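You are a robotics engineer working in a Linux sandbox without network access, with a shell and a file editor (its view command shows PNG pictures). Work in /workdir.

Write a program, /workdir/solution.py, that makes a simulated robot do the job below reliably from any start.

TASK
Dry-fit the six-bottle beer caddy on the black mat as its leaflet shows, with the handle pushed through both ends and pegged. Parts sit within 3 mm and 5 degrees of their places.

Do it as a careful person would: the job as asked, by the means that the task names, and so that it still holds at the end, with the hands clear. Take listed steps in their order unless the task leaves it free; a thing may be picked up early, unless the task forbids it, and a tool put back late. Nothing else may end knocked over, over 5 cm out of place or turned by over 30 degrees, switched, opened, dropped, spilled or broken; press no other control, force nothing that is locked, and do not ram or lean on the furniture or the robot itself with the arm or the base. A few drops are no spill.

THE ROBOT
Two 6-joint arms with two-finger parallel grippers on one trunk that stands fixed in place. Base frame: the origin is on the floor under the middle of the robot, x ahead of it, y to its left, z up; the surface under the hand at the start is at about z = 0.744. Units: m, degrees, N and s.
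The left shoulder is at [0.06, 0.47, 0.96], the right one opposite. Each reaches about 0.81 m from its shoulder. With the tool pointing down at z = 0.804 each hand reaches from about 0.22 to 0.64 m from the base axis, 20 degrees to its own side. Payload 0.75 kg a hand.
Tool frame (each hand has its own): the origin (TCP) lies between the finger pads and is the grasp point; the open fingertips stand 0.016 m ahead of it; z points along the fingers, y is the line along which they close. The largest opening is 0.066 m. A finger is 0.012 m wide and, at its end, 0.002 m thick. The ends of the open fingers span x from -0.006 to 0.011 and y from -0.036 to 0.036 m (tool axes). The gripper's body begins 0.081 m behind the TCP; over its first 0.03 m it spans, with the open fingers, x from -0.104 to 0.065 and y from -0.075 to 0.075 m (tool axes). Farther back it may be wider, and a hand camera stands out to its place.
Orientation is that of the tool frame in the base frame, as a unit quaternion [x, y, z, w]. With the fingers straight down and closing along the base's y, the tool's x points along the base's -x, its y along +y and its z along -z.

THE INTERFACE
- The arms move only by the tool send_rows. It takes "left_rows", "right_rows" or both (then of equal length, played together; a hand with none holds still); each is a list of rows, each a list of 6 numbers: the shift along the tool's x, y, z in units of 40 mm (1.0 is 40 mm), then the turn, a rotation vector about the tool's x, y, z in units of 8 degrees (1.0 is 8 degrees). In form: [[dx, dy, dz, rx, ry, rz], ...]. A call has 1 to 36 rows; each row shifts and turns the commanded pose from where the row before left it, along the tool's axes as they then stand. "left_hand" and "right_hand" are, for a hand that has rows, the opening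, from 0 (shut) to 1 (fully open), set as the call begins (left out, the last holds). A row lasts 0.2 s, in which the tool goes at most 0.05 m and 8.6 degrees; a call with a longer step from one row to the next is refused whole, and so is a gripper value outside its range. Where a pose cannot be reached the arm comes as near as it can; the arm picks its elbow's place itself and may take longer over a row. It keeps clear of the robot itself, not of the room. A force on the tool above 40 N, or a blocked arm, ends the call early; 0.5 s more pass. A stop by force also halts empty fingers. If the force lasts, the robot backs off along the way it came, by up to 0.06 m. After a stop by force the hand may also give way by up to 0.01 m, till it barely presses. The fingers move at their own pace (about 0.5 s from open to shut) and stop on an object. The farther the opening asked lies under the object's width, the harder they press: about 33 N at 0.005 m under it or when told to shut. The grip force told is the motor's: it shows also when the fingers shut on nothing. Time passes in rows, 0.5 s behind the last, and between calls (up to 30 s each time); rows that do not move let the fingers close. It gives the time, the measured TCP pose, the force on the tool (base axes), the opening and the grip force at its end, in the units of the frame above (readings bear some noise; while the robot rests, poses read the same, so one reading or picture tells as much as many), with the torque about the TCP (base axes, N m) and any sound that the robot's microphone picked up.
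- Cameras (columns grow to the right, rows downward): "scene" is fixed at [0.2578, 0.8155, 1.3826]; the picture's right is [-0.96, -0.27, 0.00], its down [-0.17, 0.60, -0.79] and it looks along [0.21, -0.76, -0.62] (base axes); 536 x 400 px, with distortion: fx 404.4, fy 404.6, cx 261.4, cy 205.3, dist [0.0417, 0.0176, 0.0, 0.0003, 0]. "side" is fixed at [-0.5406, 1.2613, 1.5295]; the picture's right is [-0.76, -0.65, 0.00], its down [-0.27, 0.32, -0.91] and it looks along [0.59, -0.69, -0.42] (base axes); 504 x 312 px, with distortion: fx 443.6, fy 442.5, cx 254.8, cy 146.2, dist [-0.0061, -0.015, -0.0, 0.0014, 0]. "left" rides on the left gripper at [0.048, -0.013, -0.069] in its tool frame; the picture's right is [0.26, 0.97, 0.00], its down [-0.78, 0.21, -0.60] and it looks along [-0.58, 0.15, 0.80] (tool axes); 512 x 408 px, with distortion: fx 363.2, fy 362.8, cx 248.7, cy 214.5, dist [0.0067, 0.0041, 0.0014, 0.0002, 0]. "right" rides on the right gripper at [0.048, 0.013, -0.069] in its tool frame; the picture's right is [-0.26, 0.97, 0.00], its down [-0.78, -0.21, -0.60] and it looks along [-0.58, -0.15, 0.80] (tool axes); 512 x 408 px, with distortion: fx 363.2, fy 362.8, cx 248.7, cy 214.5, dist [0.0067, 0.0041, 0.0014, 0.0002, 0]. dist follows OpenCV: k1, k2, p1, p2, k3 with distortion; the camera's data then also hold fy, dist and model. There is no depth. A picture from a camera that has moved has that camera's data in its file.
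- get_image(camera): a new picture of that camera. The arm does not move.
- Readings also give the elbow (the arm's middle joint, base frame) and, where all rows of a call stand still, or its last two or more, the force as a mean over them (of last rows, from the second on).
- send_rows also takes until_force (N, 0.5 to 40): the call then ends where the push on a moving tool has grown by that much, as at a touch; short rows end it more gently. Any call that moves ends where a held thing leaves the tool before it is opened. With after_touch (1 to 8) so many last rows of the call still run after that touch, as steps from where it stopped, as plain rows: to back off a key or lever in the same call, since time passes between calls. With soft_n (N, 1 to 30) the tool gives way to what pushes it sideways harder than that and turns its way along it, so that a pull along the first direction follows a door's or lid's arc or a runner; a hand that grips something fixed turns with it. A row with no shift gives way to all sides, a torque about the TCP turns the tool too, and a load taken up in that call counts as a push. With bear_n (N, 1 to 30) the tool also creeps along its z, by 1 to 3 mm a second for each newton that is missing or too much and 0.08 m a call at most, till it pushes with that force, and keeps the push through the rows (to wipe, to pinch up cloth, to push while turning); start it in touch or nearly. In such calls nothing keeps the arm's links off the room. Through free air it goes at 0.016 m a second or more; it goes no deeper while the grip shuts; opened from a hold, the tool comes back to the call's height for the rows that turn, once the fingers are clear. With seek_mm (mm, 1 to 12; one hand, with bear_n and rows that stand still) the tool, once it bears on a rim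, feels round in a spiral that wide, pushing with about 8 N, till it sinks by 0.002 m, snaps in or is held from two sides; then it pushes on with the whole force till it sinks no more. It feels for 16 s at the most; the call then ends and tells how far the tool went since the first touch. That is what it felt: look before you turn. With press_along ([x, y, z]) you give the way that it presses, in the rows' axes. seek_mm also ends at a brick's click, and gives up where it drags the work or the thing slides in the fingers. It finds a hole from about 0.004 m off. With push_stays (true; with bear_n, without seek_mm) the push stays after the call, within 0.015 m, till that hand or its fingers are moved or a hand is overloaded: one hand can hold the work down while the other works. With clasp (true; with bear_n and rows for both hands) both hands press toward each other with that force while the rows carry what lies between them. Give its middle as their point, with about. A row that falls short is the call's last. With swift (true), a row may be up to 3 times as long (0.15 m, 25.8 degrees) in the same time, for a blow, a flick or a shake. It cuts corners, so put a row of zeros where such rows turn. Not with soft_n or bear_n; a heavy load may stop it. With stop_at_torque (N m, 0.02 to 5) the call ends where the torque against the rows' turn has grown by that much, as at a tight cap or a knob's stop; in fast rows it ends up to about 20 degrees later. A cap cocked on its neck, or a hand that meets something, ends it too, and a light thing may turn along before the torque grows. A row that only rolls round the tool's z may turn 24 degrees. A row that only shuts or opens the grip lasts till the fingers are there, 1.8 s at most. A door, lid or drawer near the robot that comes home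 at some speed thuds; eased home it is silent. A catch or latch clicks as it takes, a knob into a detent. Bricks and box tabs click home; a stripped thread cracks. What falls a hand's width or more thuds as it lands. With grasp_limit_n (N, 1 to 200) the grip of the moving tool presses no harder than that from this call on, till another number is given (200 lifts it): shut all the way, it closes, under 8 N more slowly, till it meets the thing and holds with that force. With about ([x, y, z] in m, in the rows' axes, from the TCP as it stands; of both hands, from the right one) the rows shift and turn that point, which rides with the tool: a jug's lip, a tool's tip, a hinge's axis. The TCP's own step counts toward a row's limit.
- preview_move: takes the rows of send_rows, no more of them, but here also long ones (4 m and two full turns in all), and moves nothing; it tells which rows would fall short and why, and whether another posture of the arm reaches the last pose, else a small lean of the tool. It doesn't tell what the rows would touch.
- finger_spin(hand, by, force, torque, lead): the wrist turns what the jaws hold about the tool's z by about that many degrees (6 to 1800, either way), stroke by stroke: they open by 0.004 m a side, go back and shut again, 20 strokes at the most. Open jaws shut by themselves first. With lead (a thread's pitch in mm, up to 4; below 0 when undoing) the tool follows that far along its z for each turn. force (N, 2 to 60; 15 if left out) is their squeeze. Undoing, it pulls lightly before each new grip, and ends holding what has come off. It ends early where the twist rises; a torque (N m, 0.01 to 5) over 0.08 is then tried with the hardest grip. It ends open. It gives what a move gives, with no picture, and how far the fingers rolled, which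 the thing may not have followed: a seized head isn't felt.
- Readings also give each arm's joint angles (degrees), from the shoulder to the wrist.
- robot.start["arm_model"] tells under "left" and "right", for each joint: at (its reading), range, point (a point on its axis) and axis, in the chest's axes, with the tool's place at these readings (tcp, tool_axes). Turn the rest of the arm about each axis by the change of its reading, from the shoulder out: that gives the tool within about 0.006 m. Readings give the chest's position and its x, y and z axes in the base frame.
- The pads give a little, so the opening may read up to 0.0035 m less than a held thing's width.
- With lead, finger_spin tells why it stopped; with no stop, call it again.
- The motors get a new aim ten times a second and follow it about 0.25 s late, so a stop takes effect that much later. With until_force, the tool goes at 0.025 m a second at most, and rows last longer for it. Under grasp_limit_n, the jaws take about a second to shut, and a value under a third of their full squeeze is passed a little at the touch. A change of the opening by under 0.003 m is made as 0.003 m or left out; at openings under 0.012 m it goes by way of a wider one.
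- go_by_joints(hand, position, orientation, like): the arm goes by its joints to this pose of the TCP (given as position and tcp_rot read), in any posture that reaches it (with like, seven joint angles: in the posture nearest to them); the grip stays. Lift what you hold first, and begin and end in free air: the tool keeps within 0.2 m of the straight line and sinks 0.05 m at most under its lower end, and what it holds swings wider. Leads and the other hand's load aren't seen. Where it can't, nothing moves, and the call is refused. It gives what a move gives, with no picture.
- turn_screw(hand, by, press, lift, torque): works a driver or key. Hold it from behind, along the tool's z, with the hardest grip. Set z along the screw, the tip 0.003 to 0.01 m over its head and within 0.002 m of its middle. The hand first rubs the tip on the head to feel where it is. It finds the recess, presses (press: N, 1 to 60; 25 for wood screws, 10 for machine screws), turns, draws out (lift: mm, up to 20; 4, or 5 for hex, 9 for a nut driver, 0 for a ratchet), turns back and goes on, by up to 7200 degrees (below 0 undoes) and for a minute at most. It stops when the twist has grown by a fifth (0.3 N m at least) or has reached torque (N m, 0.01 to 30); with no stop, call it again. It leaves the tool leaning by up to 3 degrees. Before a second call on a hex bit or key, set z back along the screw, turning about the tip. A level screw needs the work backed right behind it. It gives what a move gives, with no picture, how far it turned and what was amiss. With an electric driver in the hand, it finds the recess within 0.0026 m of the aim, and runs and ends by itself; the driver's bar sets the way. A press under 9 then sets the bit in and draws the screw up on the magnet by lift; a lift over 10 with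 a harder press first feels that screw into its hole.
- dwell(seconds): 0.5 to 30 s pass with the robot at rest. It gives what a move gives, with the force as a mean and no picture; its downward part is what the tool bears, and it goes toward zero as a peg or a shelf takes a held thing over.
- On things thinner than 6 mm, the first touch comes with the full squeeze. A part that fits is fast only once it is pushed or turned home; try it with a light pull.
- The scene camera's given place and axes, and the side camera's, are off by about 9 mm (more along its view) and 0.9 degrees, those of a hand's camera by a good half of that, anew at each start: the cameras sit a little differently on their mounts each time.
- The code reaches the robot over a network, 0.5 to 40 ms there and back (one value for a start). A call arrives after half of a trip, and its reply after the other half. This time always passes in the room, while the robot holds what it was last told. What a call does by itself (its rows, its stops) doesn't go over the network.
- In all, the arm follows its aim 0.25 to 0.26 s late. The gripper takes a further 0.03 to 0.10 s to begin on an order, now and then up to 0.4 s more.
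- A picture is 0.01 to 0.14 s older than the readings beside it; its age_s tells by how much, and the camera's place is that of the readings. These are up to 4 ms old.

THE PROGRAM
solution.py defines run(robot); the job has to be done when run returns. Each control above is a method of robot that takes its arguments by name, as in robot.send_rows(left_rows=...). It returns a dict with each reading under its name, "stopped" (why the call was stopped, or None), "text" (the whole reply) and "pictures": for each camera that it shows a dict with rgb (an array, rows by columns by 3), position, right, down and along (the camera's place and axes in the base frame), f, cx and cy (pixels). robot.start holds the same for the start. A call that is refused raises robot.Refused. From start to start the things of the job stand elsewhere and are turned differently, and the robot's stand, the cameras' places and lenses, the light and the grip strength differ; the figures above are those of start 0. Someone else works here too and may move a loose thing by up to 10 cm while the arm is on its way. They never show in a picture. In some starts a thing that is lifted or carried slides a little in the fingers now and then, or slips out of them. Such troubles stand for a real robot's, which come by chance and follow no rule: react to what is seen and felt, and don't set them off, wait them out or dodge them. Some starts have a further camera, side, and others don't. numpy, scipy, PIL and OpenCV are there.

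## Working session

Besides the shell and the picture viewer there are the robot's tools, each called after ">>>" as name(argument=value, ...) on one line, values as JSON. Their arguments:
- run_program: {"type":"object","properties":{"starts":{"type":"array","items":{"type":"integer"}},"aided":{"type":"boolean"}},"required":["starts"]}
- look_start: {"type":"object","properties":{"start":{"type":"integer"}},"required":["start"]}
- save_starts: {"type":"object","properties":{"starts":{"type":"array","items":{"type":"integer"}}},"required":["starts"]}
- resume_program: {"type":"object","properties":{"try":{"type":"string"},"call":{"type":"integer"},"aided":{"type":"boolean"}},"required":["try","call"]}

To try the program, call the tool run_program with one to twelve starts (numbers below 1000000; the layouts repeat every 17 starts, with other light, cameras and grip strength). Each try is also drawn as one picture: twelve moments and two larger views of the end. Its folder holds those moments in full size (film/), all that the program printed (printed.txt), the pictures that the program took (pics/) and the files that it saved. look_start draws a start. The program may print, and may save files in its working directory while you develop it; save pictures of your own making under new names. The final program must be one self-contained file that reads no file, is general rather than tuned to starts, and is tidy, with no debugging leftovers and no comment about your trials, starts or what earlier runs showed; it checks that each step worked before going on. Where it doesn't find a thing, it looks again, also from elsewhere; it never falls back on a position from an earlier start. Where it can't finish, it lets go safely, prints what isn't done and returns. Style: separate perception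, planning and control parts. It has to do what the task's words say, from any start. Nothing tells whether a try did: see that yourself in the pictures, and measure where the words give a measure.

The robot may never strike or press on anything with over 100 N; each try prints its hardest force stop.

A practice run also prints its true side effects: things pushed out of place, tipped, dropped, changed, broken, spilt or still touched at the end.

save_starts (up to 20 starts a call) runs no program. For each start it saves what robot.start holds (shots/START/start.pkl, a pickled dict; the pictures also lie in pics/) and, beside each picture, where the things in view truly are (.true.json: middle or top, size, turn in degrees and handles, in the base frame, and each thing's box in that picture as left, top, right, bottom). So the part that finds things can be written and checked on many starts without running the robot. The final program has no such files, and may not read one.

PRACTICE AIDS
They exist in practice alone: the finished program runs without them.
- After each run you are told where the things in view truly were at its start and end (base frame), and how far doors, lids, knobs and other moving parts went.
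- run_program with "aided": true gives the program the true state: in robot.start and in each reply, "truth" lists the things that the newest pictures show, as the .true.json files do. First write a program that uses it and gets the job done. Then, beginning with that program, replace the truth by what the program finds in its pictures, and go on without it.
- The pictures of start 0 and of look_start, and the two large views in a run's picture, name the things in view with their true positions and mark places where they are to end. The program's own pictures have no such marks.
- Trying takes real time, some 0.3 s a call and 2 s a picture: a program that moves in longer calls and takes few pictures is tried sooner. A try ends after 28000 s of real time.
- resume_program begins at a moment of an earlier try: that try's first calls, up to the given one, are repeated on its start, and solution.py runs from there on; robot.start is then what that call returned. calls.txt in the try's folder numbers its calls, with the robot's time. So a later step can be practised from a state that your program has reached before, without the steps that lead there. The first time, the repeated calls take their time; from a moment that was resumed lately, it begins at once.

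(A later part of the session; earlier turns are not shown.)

View /workdir/v/a.png

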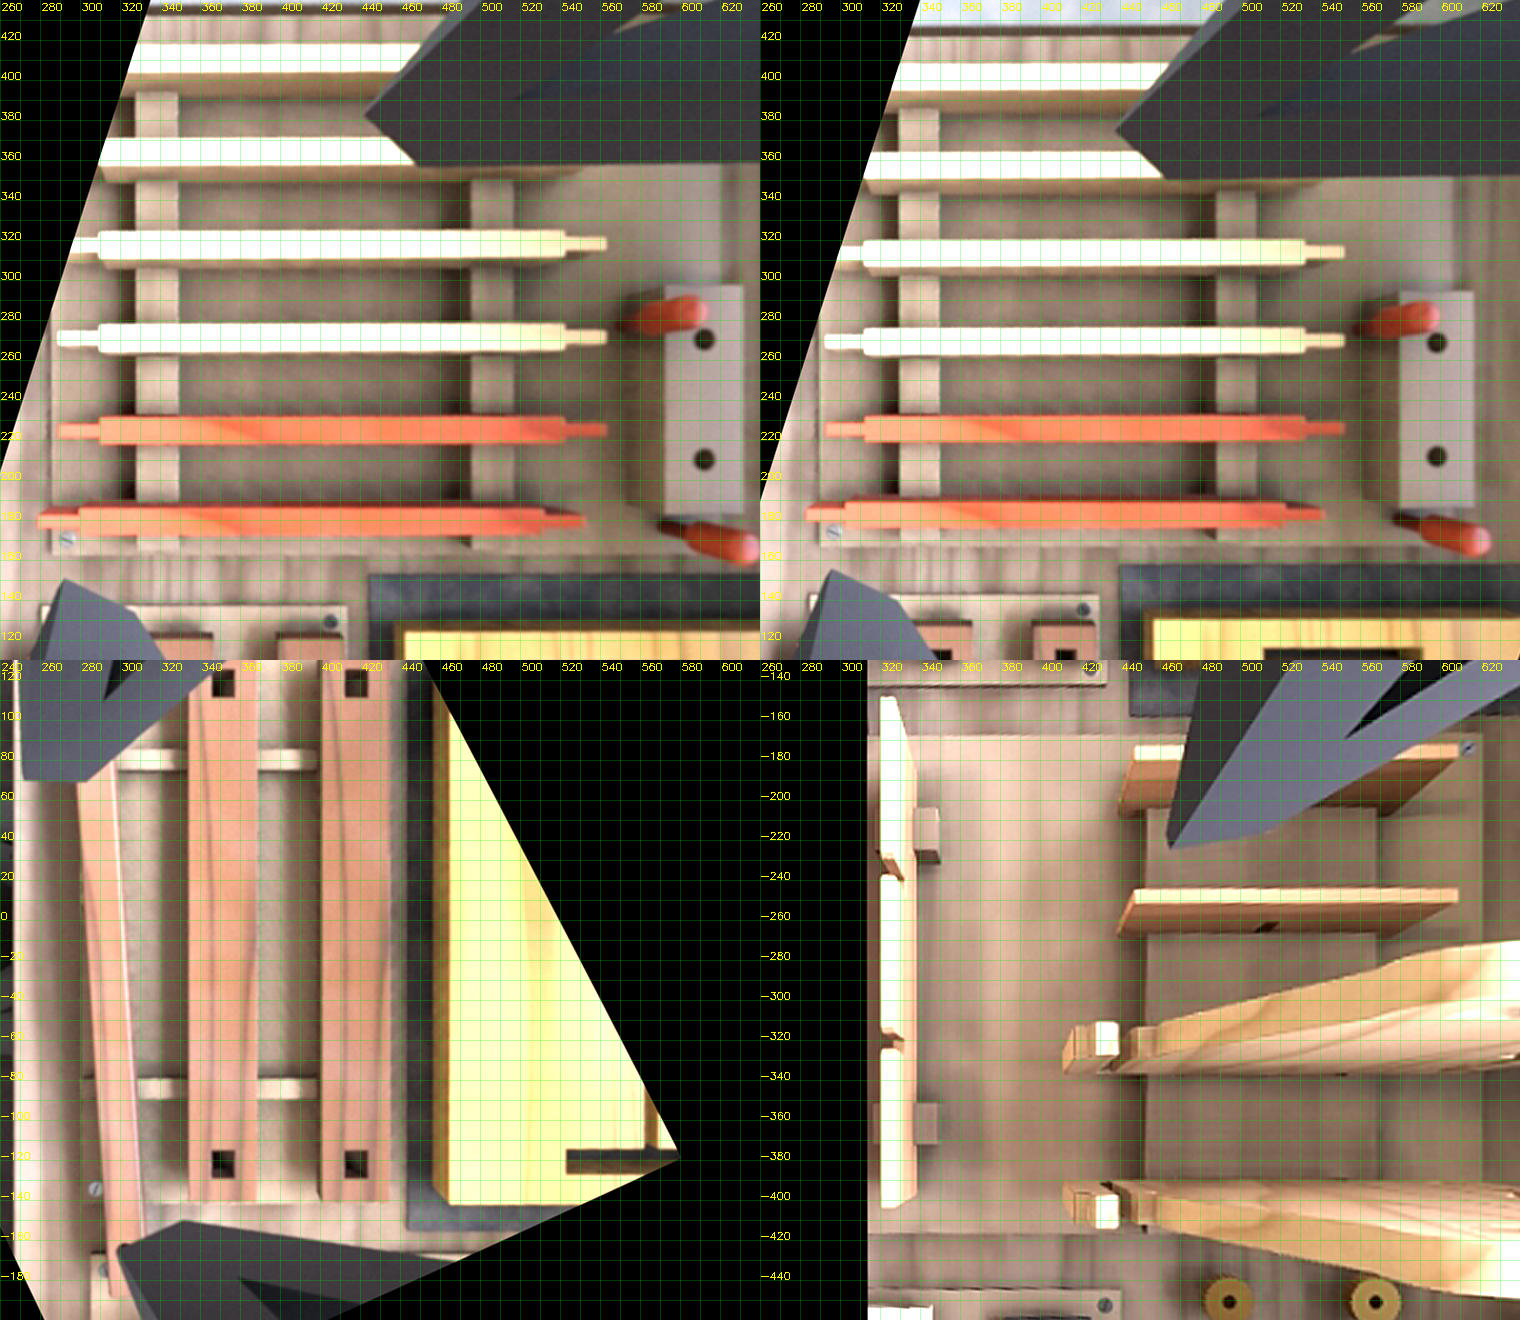

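View /workdir/v/b.png

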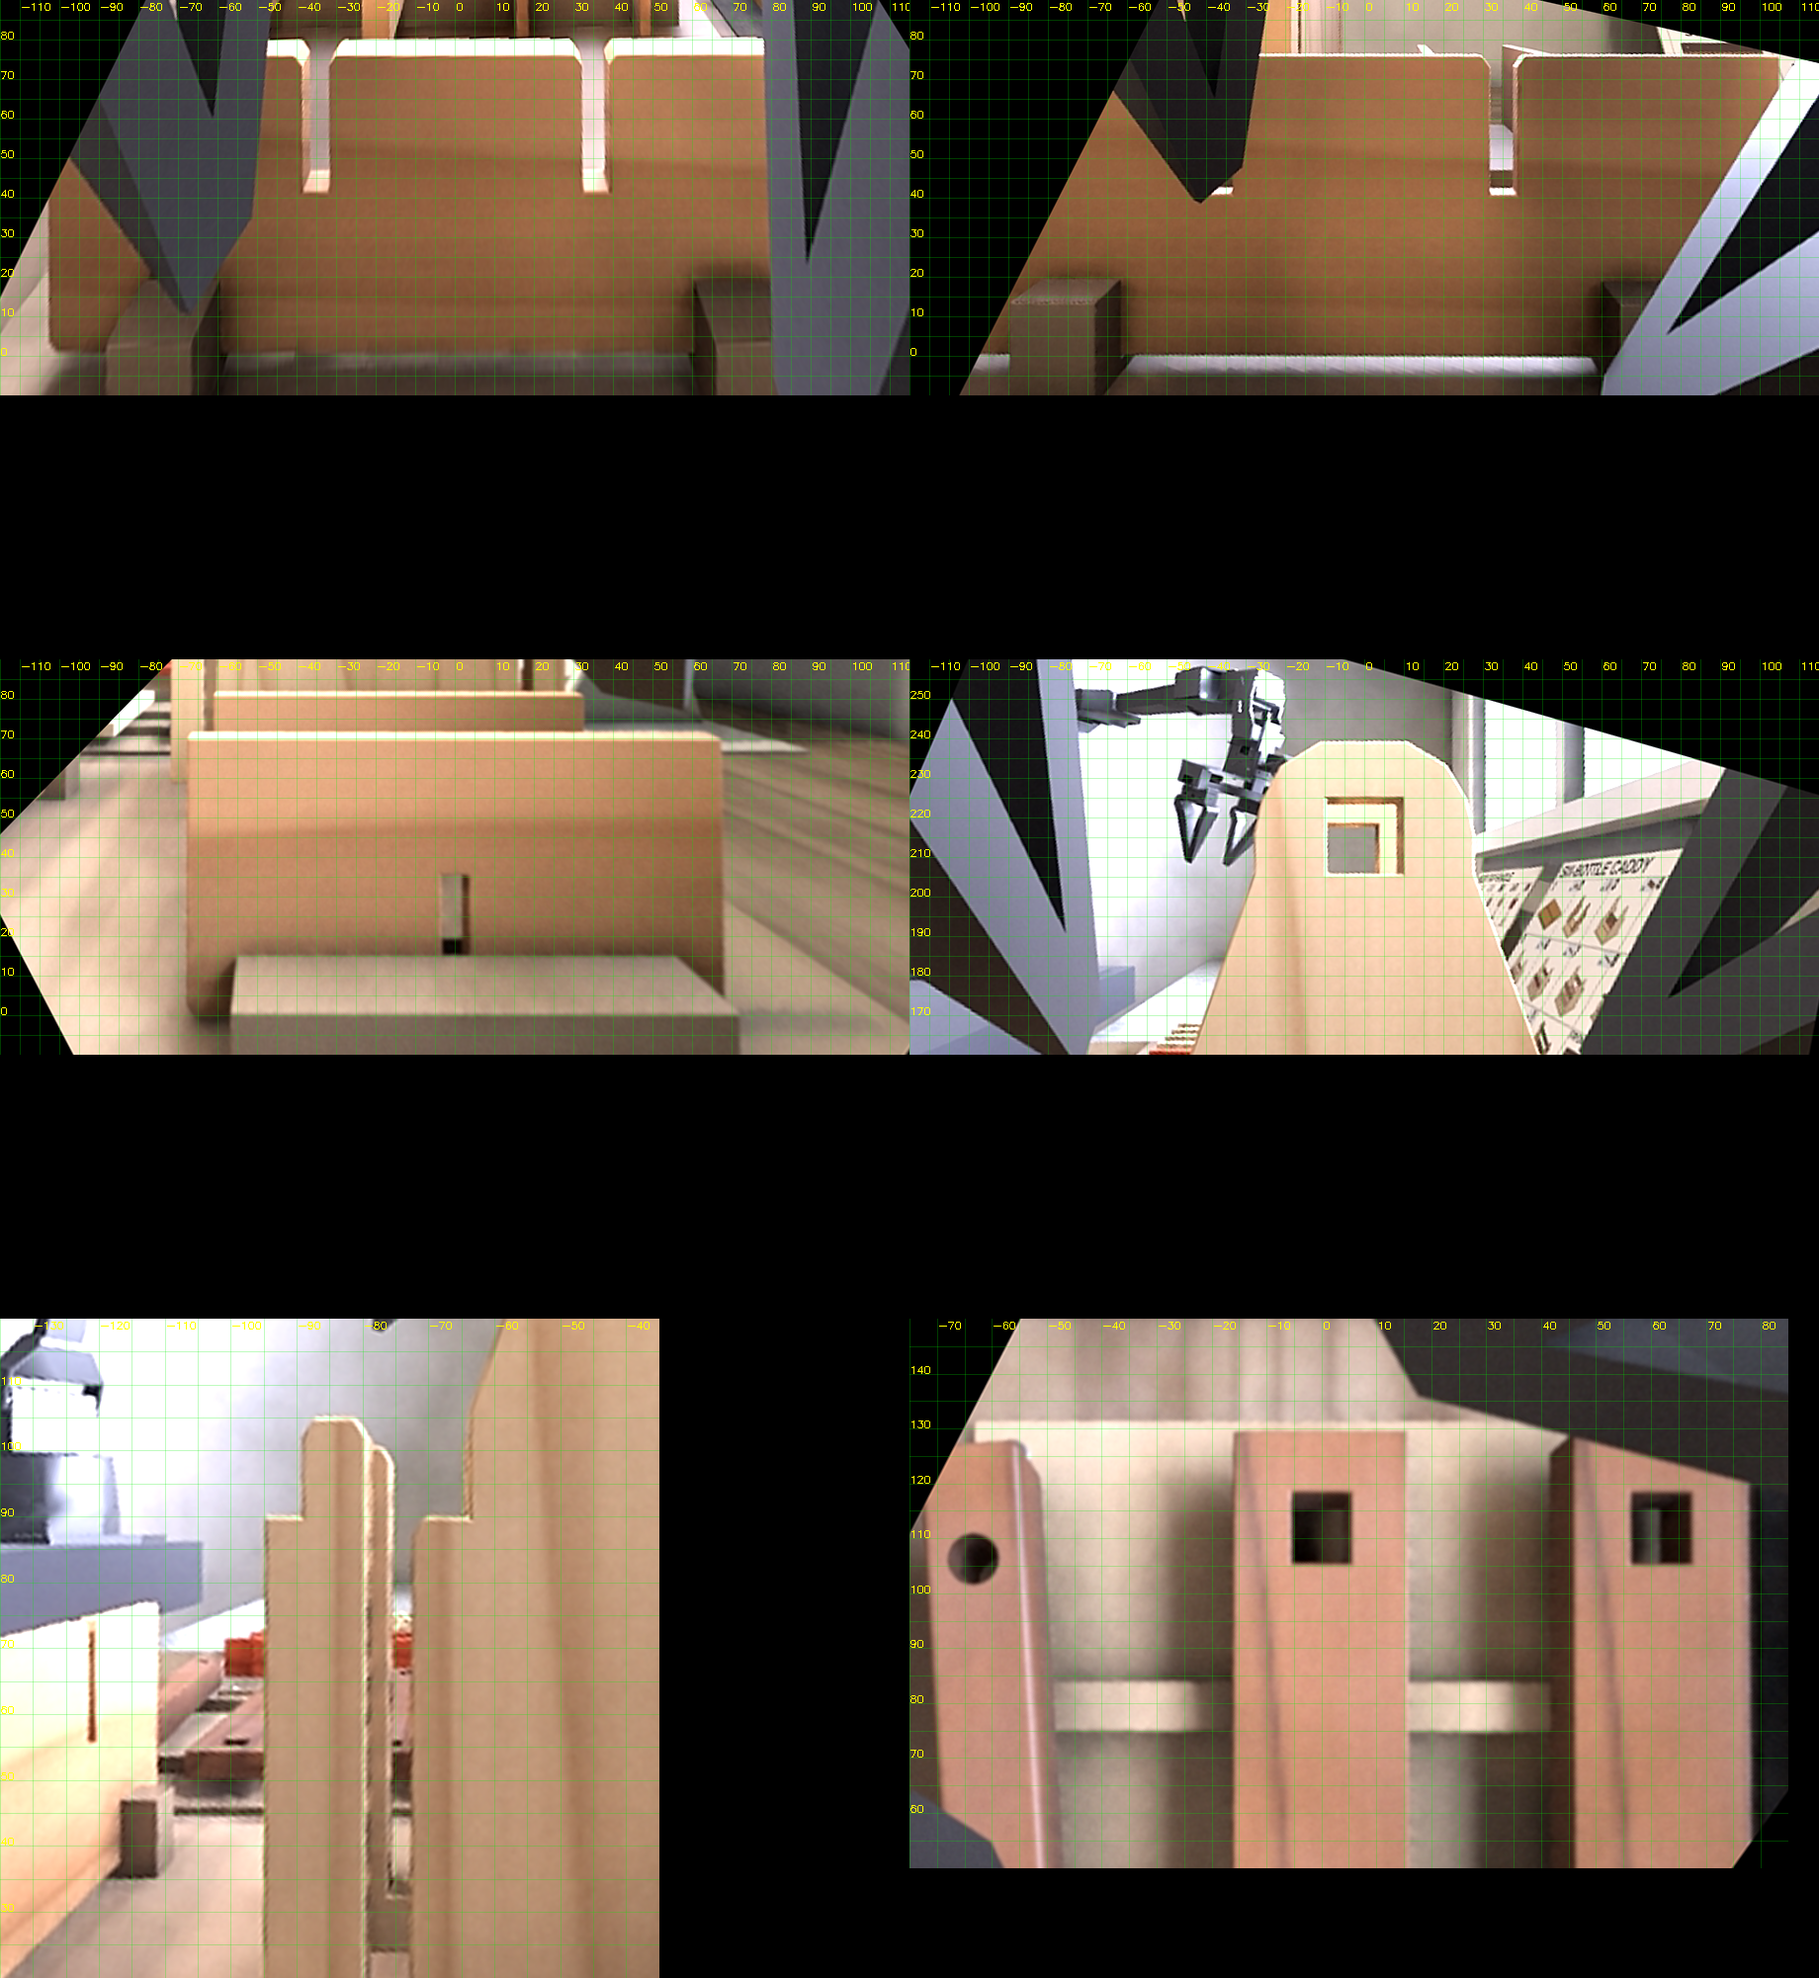

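```bash
cd /workdir && ls -la . dev src runs && wc -l src/* dev/*.py
```

```text
.:
total 60
drwxr-xr-x  9 agent agent 4096 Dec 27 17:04 .
drwxr-xr-x 22 root  root  4096 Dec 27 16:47 ..
drwxr-xr-x  2 agent agent 4096 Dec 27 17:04 dev
-rw-r--r--  1 agent agent  267 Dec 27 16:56 grid.py
-rw-r--r--  1 agent agent  595 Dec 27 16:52 mont.py
drwxr-xr-x  2 agent agent 4096 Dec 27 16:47 pics
drwxr-xr-x  6 agent agent 4096 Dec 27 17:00 runs
drwxr-xr-x 19 agent agent 4096 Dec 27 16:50 shots
-rw-r--r--  1 agent agent 5571 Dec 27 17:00 solution.py
drwxr-xr-x  2 agent agent 4096 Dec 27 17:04 src
drwxr-xr-x  3 agent agent 4096 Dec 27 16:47 start0
-rw-r--r--  1 agent agent  263 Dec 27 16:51 up.py
drwxr-xr-x  2 agent agent 4096 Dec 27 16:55 v

dev:
total 56
drwxr-xr-x 2 agent agent 4096 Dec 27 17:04 .
drwxr-xr-x 9 agent agent 4096 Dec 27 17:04 ..
-rw-r--r-- 1 agent agent  693 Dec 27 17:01 an2.py
-rw-r--r-- 1 agent agent  481 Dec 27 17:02 an2b.py
-rw-r--r-- 1 agent agent 3856 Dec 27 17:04 ba.py
-rw-r--r-- 1 agent agent 4199 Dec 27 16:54 base0.py
-rw-r--r-- 1 agent agent 4066 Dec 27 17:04 cams4.pkl
-rw-r--r-- 1 agent agent 1795 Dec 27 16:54 ex1.py
-rw-r--r-- 1 agent agent 1353 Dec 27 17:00 ex2.py
-rw-r--r-- 1 agent agent 2180 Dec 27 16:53 kin.py
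-rw-r--r-- 1 agent agent 2438 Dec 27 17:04 params.py
-rw-r--r-- 1 agent agent 1764 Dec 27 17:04 rect.py
-rw-r--r-- 1 agent agent 1818 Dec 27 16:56 rect0.py

runs:
total 24
drwxr-xr-x 6 agent agent 4096 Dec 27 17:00 .
drwxr-xr-x 9 agent agent 4096 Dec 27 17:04 ..
drwxr-xr-x 3 agent agent 4096 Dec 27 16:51 002_start4
drwxr-xr-x 4 agent agent 4096 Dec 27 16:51 003_start0
drwxr-xr-x 4 agent agent 4096 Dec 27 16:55 004_start4
drwxr-xr-x 4 agent agent 4096 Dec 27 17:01 005_start4

src:
total 32
drwxr-xr-x 2 agent agent 4096 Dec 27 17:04 .
drwxr-xr-x 9 agent agent 4096 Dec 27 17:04 ..
-rw-r--r-- 1 agent agent 2271 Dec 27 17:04 a_math.py
-rw-r--r-- 1 agent agent 5673 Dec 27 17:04 b_shape.py
-rw-r--r-- 1 agent agent 9168 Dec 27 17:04 c_view.py
  105 src/a_math.py
  125 src/b_shape.py
  168 src/c_view.py
   10 dev/an2.py
    7 dev/an2b.py
   55 dev/ba.py
   77 dev/base0.py
   44 dev/ex1.py
   29 dev/ex2.py
   44 dev/kin.py
   32 dev/params.py
   23 dev/rect.py
   30 dev/rect0.py
  749 total
```

```bash
cd /workdir && cat src/a_math.py src/b_shape.py src/c_view.py
```

```text
import time

import cv2
import numpy as np
from scipy.spatial import cKDTree
from scipy.spatial.transform import Rotation

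MM = 0.001
DEG = np.pi / 180
HANDS = ("left", "right")
EX, EY, EZ = np.eye(3)


# ---------------------------------------------------------------- rigid motions

def rot(vector):
    return cv2.Rodrigues(np.asarray(vector, float))[0]


def rotvec(matrix):
    return Rotation.from_matrix(matrix[:3, :3]).as_rotvec()


def rx(a):
    c, s = np.cos(a), np.sin(a)
    return np.array([[1, 0, 0], [0, c, -s], [0, s, c]])


def ry(a):
    c, s = np.cos(a), np.sin(a)
    return np.array([[c, 0, s], [0, 1, 0], [-s, 0, c]])


def rz(a):
    c, s = np.cos(a), np.sin(a)
    return np.array([[c, -s, 0], [s, c, 0], [0, 0, 1]])


def frame(turn=None, place=(0, 0, 0)):
    pose = np.eye(4)
    if turn is not None:
        pose[:3, :3] = turn
    pose[:3, 3] = place
    return pose


def shift(x=0.0, y=0.0, z=0.0):
    return frame(None, (x, y, z))


def inv(pose):
    return frame(pose[:3, :3].T, -pose[:3, :3].T @ pose[:3, 3])


def apply(pose, points):
    return np.asarray(points) @ pose[:3, :3].T + pose[:3, 3]


def local(pose, points):
    return (np.asarray(points) - pose[:3, 3]) @ pose[:3, :3]


def unit(v):
    v = np.asarray(v, float)
    return v / np.maximum(np.linalg.norm(v, axis=-1, keepdims=True), 1e-12)


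def norm(v):
    return np.linalg.norm(v, axis=-1)


def skew(v):
    return np.array([[0, -v[2], v[1]], [v[2], 0, -v[0]], [-v[1], v[0], 0]])


def twist(step):
    """The pose of a small step (shift, rotation vector)."""
    return frame(rot(step[3:]), step[:3])


def gap(a, b):
    """The step (shift, rotation vector), in a's axes, that leads from pose a to pose b."""
    d = inv(a) @ b
    return np.r_[d[:3, 3], rotvec(d)]


def blend(a, b, share):
    return a @ twist(gap(a, b) * share)


def about(point, turn):
    """The motion that turns space about a point."""
    return frame(turn, point - turn @ point)


def adjoint(pose):
    """Carries a small step from the axes of a pose into those of its parent."""
    out = np.zeros((6, 6))
    out[:3, :3] = out[3:, 3:] = pose[:3, :3]
    out[:3, 3:] = skew(pose[:3, 3]) @ pose[:3, :3]
    return out


def heading(pose):
    return np.arctan2(pose[1, 0], pose[0, 0])


# ---------------------------------------------------------------- solids

class Prism:
    """A flat outline with holes (mm), drawn out along the third of the named axes."""

    def __init__(self, axes, outline, low, high, holes=()):
        self.axes = np.eye(3)[["xyz".index(a) for a in axes]]
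        self.low, self.high = low * MM, high * MM
        self.loops = []
        for k, loop in enumerate([outline, *holes]):
            loop = np.array(loop, float) * MM
            ahead = np.roll(loop, -1, 0)
            area = np.sum(loop[:, 0] * ahead[:, 1] - loop[:, 1] * ahead[:, 0])
            self.loops.append(loop if (area > 0) == (k == 0) else loop[::-1])
        self.a = np.vstack(self.loops)
        self.d = np.vstack([np.roll(loop, -1, 0) - loop for loop in self.loops])

    def covers(self, uv):
        rel = uv[:, None] - self.a
        spans = (rel[..., 1] >= 0) != (rel[..., 1] >= self.d[:, 1])
        side = self.d[:, 0] * rel[..., 1] - self.d[:, 1] * rel[..., 0]
        return np.sum(spans & ((side > 0) == (self.d[:, 1] > 0)), 1) % 2 == 1

    def distance(self, points):
        p = points @ self.axes.T
        rel = p[:, None, :2] - self.a
        along = np.clip(np.sum(rel * self.d, 2) / np.sum(self.d ** 2, 1), 0, 1)
        flat = np.sqrt(np.sum((rel - along[..., None] * self.d) ** 2, 2).min(1))
        flat[self.covers(p[:, :2])] *= -1
        high = np.maximum(self.low - p[:, 2], p[:, 2] - self.high)
        outside = np.hypot(np.maximum(flat, 0), np.maximum(high, 0))
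        return outside + np.minimum(np.maximum(flat, high), 0)

    def entry(self, eye, points):
        """How far (0 to 1) each ray from the eye to a point gets before it enters; inf if never."""
        o, ray = self.axes @ eye, (points - eye) @ self.axes.T
        rise = np.where(np.abs(ray[:, 2]) < 1e-12, 1e-12, ray[:, 2])
        t0, t1 = (self.low - o[2]) / rise, (self.high - o[2]) / rise
        t0, t1 = np.maximum(np.minimum(t0, t1), 0), np.minimum(np.maximum(t0, t1), 1)
        rel = self.a - o[:2]
        den = ray[:, :1] * self.d[:, 1] - ray[:, 1:2] * self.d[:, 0]
        den = np.where(np.abs(den) < 1e-15, 1e-15, den)
        t = (rel[:, 0] * self.d[:, 1] - rel[:, 1] * self.d[:, 0]) / den
        s = (rel[:, 0] * ray[:, 1:2] - rel[:, 1] * ray[:, :1]) / den
        wall = np.where((s >= 0) & (s <= 1) & (t >= t0[:, None]) & (t <= t1[:, None]), t, np.inf).min(1)
        lid = (t0 < t1) & self.covers(o[:2] + t0[:, None] * ray[:, :2])
        return np.where(lid, t0, wall)

    def edges(self):
        """Rows of start, end and the two faces' normals."""
        rows = []
        for loop in self.loops:
            step = np.roll(loop, -1, 0) - loop
            out = np.c_[unit(np.c_[step[:, 1], -step[:, 0]]), np.zeros(len(loop))]
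            for k, (p, d) in enumerate(zip(loop, step)):
                rows.append([[*p, self.low], [*(p + d), self.low], out[k], -EZ])
                rows.append([[*p, self.high], [*(p + d), self.high], out[k], EZ])
                rows.append([[*p, self.low], [*p, self.high], out[k], out[k - 1]])
        return np.array(rows) @ self.axes


class Shape:
    """A solid made of prisms, with the edges that a camera may see of it."""

    def __init__(self, prisms, marks=(), rounded=False):
        self.prisms = prisms
        edges = np.vstack([p.edges() for p in prisms])
        self.low, self.high = edges[:, :2].min((0, 1)), edges[:, :2].max((0, 1))
        self.middle, self.radius = (self.low + self.high) / 2, norm(self.high - self.low) / 2
        if len(prisms) > 1:
            edges = edges[self.creased(edges)]
        self.edges = np.vstack([edges, *marks])
        bend = np.sum(self.edges[:, 2] * self.edges[:, 3], 1)
        self.soft = (bend > (0.6 if rounded else 0.85)) & (np.arange(len(bend)) < len(edges))

    def creased(self, edges):
        """Tells true edges from the seams between prisms."""
        across = np.cross(unit(edges[:, 1] - edges[:, 0]), edges[:, 2])
        angle = (np.arange(72) + 0.5)[:, None, None] * 5 * DEG
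        ring = edges[:, :2].mean(1) + 2e-5 * (np.cos(angle) * edges[:, 2] + np.sin(angle) * across)
        filled = np.sum(self.distance(ring.reshape(-1, 3)).reshape(72, -1) < 0, 0)
        return (filled != 36) & (filled != 72)

    def distance(self, points):
        return np.min([p.distance(points) for p in self.prisms], 0)

    def box_distance(self, points):
        return norm(np.maximum(np.maximum(self.low - points, points - self.high), 0))

    def entry(self, eye, points):
        ray = points - eye
        ray = np.where(np.abs(ray) < 1e-12, 1e-12, ray)
        t0, t1 = (self.low - eye) / ray, (self.high - eye) / ray
        near = np.maximum(np.minimum(t0, t1).max(1), 0) <= np.minimum(np.maximum(t0, t1).min(1), 1)
        out = np.full(len(points), np.inf)
        if near.any():
            out[near] = np.min([p.entry(eye, points[near]) for p in self.prisms], 0)
        return out


def mirrored(half):
    """An outline from its right half."""
    return [*half, *[(-u, v) for u, v in half[::-1] if u != 0]]


def oblong(u0, u1, v0, v1):
    return [(u0, v0), (u1, v0), (u1, v1), (u0, v1)]


def block(x0, x1, y0, y1, z0, z1):
    return Prism("xyz", oblong(x0, x1, y0, y1), z0, z1)


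def circle(u, v, radius, corners=16):
    angle = np.arange(corners) * 2 * np.pi / corners
    return np.c_[u + radius * np.cos(angle), v + radius * np.sin(angle)]


def ring_mark(x, y, z, radius):
    """The rim of a bore in a level face, as edges."""
    rim = np.c_[circle(x, y, radius / 0.985, 12), np.full(12, z)] * MM
    up = np.tile(EZ * np.sign(z), (12, 1))
    return np.stack([rim, np.roll(rim, -1, 0), up, up], 1)


# ---------------------------------------------------------------- perception: one picture

class Picture:
    """A camera picture with its lens, and what can be measured in it."""

    TURNS = 8

    def __init__(self, data):
        self.rgb = np.asarray(data["rgb"], np.float32)
        self.size = np.array(self.rgb.shape[1::-1])
        self.focal = np.array([data["f"], data.get("fy", data["f"])], float)
        self.centre = np.array([data["cx"], data["cy"]], float)
        self.dist = np.array(data.get("dist", np.zeros(5)), float)
        axes = np.c_[data["right"], data["down"], data["along"]]
        self.told = frame(Rotation.from_matrix(axes).as_matrix(), data["position"])
        self.smooth = cv2.GaussianBlur(self.rgb, (0, 0), 0.6)
        self.maps = {}

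    def project(self, points):
        """Pixels of points given in the camera's axes."""
        xy = np.clip(points[..., :2] / np.maximum(points[..., 2:], 1e-3), -2, 2)
        x, y = xy[..., 0], xy[..., 1]
        k1, k2, p1, p2, k3 = self.dist
        r2 = x * x + y * y
        radial = 1 + np.minimum(r2, 1.2) * (k1 + np.minimum(r2, 1.2) * (k2 + np.minimum(r2, 1.2) * k3))
        u = x * radial + 2 * p1 * x * y + p2 * (r2 + 2 * x * x)
        v = y * radial + p1 * (r2 + 2 * y * y) + 2 * p2 * x * y
        return np.stack([u, v], -1) * self.focal + self.centre

    def rays(self, pixels):
        """Directions, in the camera's axes, in which pixels look."""
        ray = np.concatenate([(pixels - self.centre) / self.focal, np.ones_like(pixels[..., :1])], -1)
        for _ in range(4):
            ray[..., :2] += (pixels - self.project(ray)) / self.focal
        return ray

    def inside(self, pixels, margin=3):
        return np.all((pixels >= margin) & (pixels <= self.size - 1 - margin), -1)

    def flow(self, points):
        """How pixels move with points (camera's axes): n x 2 x 3."""
        out = np.zeros((len(points), 2, 3))
        out[:, 0, 0] = out[:, 1, 1] = 1
        out[:, :, 2] = -points[:, :2] / points[:, 2:]
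        return out * self.focal[:, None] / points[:, 2, None, None]

    def sample(self, pixels, image=None):
        image = self.smooth if image is None else image
        flat = pixels.reshape(-1, 2).astype(np.float32)
        flat = np.vstack([flat, np.zeros((-len(flat) % 256 + 256, 2), np.float32)]).reshape(-1, 256, 2)
        out = cv2.remap(image, flat, None, cv2.INTER_LINEAR, borderMode=cv2.BORDER_REPLICATE)
        return out.reshape(flat.shape[0] * 256, -1)[:pixels.size // 2].reshape(*pixels.shape[:-1], -1)

    def steps(self, pixels, normals, lengths, reach):
        """Colour steps across short stretches of edge: offsets (n x k) and how telling each is."""
        across = np.arange(-reach - 2, reach + 2.01, 0.5)
        along = np.linspace(-0.4, 0.4, 7)[:, None] * lengths[:, None, None]
        tangents = normals[:, ::-1] * [1, -1]
        grid = (pixels[:, None, None] + along[..., None] * tangents[:, None, None]
                + across[:, None] * normals[:, None, None])
        colour = self.sample(grid).mean(1)
        rise = norm(colour[:, 2:] - colour[:, :-2])
        strength = rise / (12 + 0.25 * norm(colour[:, 1:-1]))
        a, b, c = rise[:, :-2], rise[:, 1:-1], rise[:, 2:]
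        peak = np.where((b > a) & (b >= c), strength[:, 1:-1], 0)
        offset = across[2:-2] + 0.25 * (a - c) / np.minimum(a - 2 * b + c, -1e-6)
        best = np.argsort(-peak, 1)[:, :max(3, int(reach * 0.7))]
        peak = np.take_along_axis(peak, best, 1)
        return np.take_along_axis(offset, best, 1), peak ** 2 / (peak ** 2 + 0.1 ** 2)

    def edge_maps(self, blur):
        """For each direction of a normal: how much more edge lies near a pixel than is usual there."""
        if "edges" not in self.maps:
            image = cv2.GaussianBlur(self.rgb, (0, 0), 0.9)
            gx, gy = (cv2.Sobel(image, -1, *d, scale=0.125) for d in ((1, 0), (0, 1)))
            xx, yy, xy = (cv2.GaussianBlur(np.sum(g, 2), (0, 0), 0.8) for g in (gx * gx, gy * gy, gx * gy))
            angle = 0.5 * np.arctan2(2 * xy, xx - yy)
            rise = np.sqrt(np.hypot(xx - yy, 2 * xy))
            pixels = np.dstack(np.meshgrid(*[np.arange(n, dtype=np.float32) for n in self.size]))
            step = np.dstack([np.cos(angle), np.sin(angle)])
            ridge = np.all([rise >= cv2.remap(rise, pixels + s * step, None, cv2.INTER_LINEAR) for s in (1, -1)], 0)
            strength = rise / (12 + 0.25 * norm(image))
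            strength = ridge * strength ** 2 / (strength ** 2 + 0.09 ** 2)
            self.maps["edges"] = [
                (strength * np.exp((np.cos(2 * (angle - k * np.pi / self.TURNS)) - 1) * 7)).astype(np.float32)
                for k in range(self.TURNS)]
        if blur not in self.maps:
            layers = []
            for layer in self.maps["edges"]:
                near = cv2.GaussianBlur(layer, (0, 0), blur) * blur * 2.3
                near = near / (0.7 + 0.3 * near)
                layers.append(np.pad(near - 0.7 * cv2.blur(near, (41, 41)), 1))
            self.maps[blur] = np.array(layers)
        return self.maps[blur]

    def lookup(self, maps, pixels, layers):
        """Values of the padded maps at pixels; nought outside the picture."""
        u = np.clip(pixels[..., 0] + 1.5, 0, self.size[0] + 1).astype(np.int32)
        v = np.clip(pixels[..., 1] + 1.5, 0, self.size[1] + 1).astype(np.int32)
        return maps.ravel()[(layers * maps.shape[1] + v) * maps.shape[2] + u]

    def layers(self, normals):
        return np.round(np.arctan2(normals[:, 1], normals[:, 0]) * self.TURNS / np.pi).astype(np.int32) % self.TURNS


class Stretches:
    """The short stretches of edge that solids show to a camera."""

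    FIELDS = ("owner", "edge", "share", "point", "pixel", "normal", "length", "outline")

    def __init__(self, picture, camera, solids, wanted, spacing=12, margin=3):
        """solids: (shape, pose) pairs, which all hide what lies behind them; wanted: whose edges to take."""
        eye, parts = camera[:3, 3], []
        for index in wanted:
            parts.append(self.cut(picture, camera, index, *solids[index], spacing, margin))
        self.owner, self.edge, self.share, self.point, self.pixel, self.normal, self.length, self.outline, lift = (
            np.concatenate(column) for column in zip(*parts))
        probe = self.point + lift * 0.15 * MM
        back = unit(eye - probe)
        clear = np.ones(len(probe), bool)
        for index, (shape, pose) in enumerate(solids):
            ends = probe + back * np.where(self.owner == index, 0.4 * MM, 2 * MM)[:, None]
            clear[clear] = np.isinf(shape.entry(local(pose, eye), local(pose, ends[clear])))
        self.keep(clear)

    @staticmethod
    def cut(picture, camera, index, shape, pose, spacing, margin):
        to_camera = inv(camera) @ pose
        sight = unit(local(pose, camera[:3, 3]) - shape.edges[:, :2].mean(1))
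        facing = np.einsum("ij,ikj->ik", sight, shape.edges[:, 2:]) > 0
        outline = facing[:, 0] != facing[:, 1]
        edge = np.flatnonzero(np.where(shape.soft, outline, facing.any(1)))
        a, b = (apply(to_camera, shape.edges[edge, k]) for k in (0, 1))
        front = np.maximum(a[:, 2], b[:, 2]) > 0.03
        edge, a, b = edge[front], a[front], b[front]
        cut = np.clip((0.02 - a[:, 2]) / np.where(a[:, 2] == b[:, 2], 1e-9, b[:, 2] - a[:, 2]), 0, 1)
        s0, s1 = np.where(a[:, 2] < 0.02, cut, 0), np.where(b[:, 2] < 0.02, cut, 1)
        p0, p1 = a + s0[:, None] * (b - a), a + s1[:, None] * (b - a)
        span = norm(p1[:, :2] / p1[:, 2:] - p0[:, :2] / p0[:, 2:]) * picture.focal[0]
        count = np.where(span > 3.5, np.ceil(span / spacing), 0).astype(int)
        row = np.repeat(np.arange(len(edge)), count)
        even = (np.arange(len(row)) - np.repeat(np.cumsum(count) - count, count) + 0.5) / count[row]
        true = even * p0[row, 2] / (even * p0[row, 2] + (1 - even) * p1[row, 2])
        share = s0[row] + true * (s1 - s0)[row]
        point = a[row] + share[:, None] * (b - a)[row]
        pixel = picture.project(point)
        tangent = unit(picture.project(point + 1e-4 * unit(b - a)[row]) - pixel)
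        ok = picture.inside(pixel, margin)
        row, edge = row[ok], edge[row[ok]]
        lift = unit(shape.edges[edge, 2] + shape.edges[edge, 3]) @ pose[:3, :3].T
        return (np.full(len(row), index), edge, share[ok], apply(camera, point[ok]), pixel[ok],
                tangent[ok, ::-1] * [1, -1], span[row] / count[row], outline[edge], lift)

    def keep(self, mask):
        for name in self.FIELDS:
            setattr(self, name, getattr(self, name)[mask])

    def crowded(self, within=2.5):
        """Marks stretches that run so close beside another that the picture merges them."""
        pairs = cKDTree(self.pixel).query_pairs(7, output_type="ndarray")
        i, j = pairs.T
        apart = np.abs(np.sum((self.pixel[j] - self.pixel[i]) * self.normal[i], 1))
        close = ((np.abs(np.sum(self.normal[i] * self.normal[j], 1)) > 0.96) & (apart < within) & (apart > 0.6))
        out = np.zeros(len(self.pixel), bool)
        out[pairs[close].ravel()] = True
        return out
```

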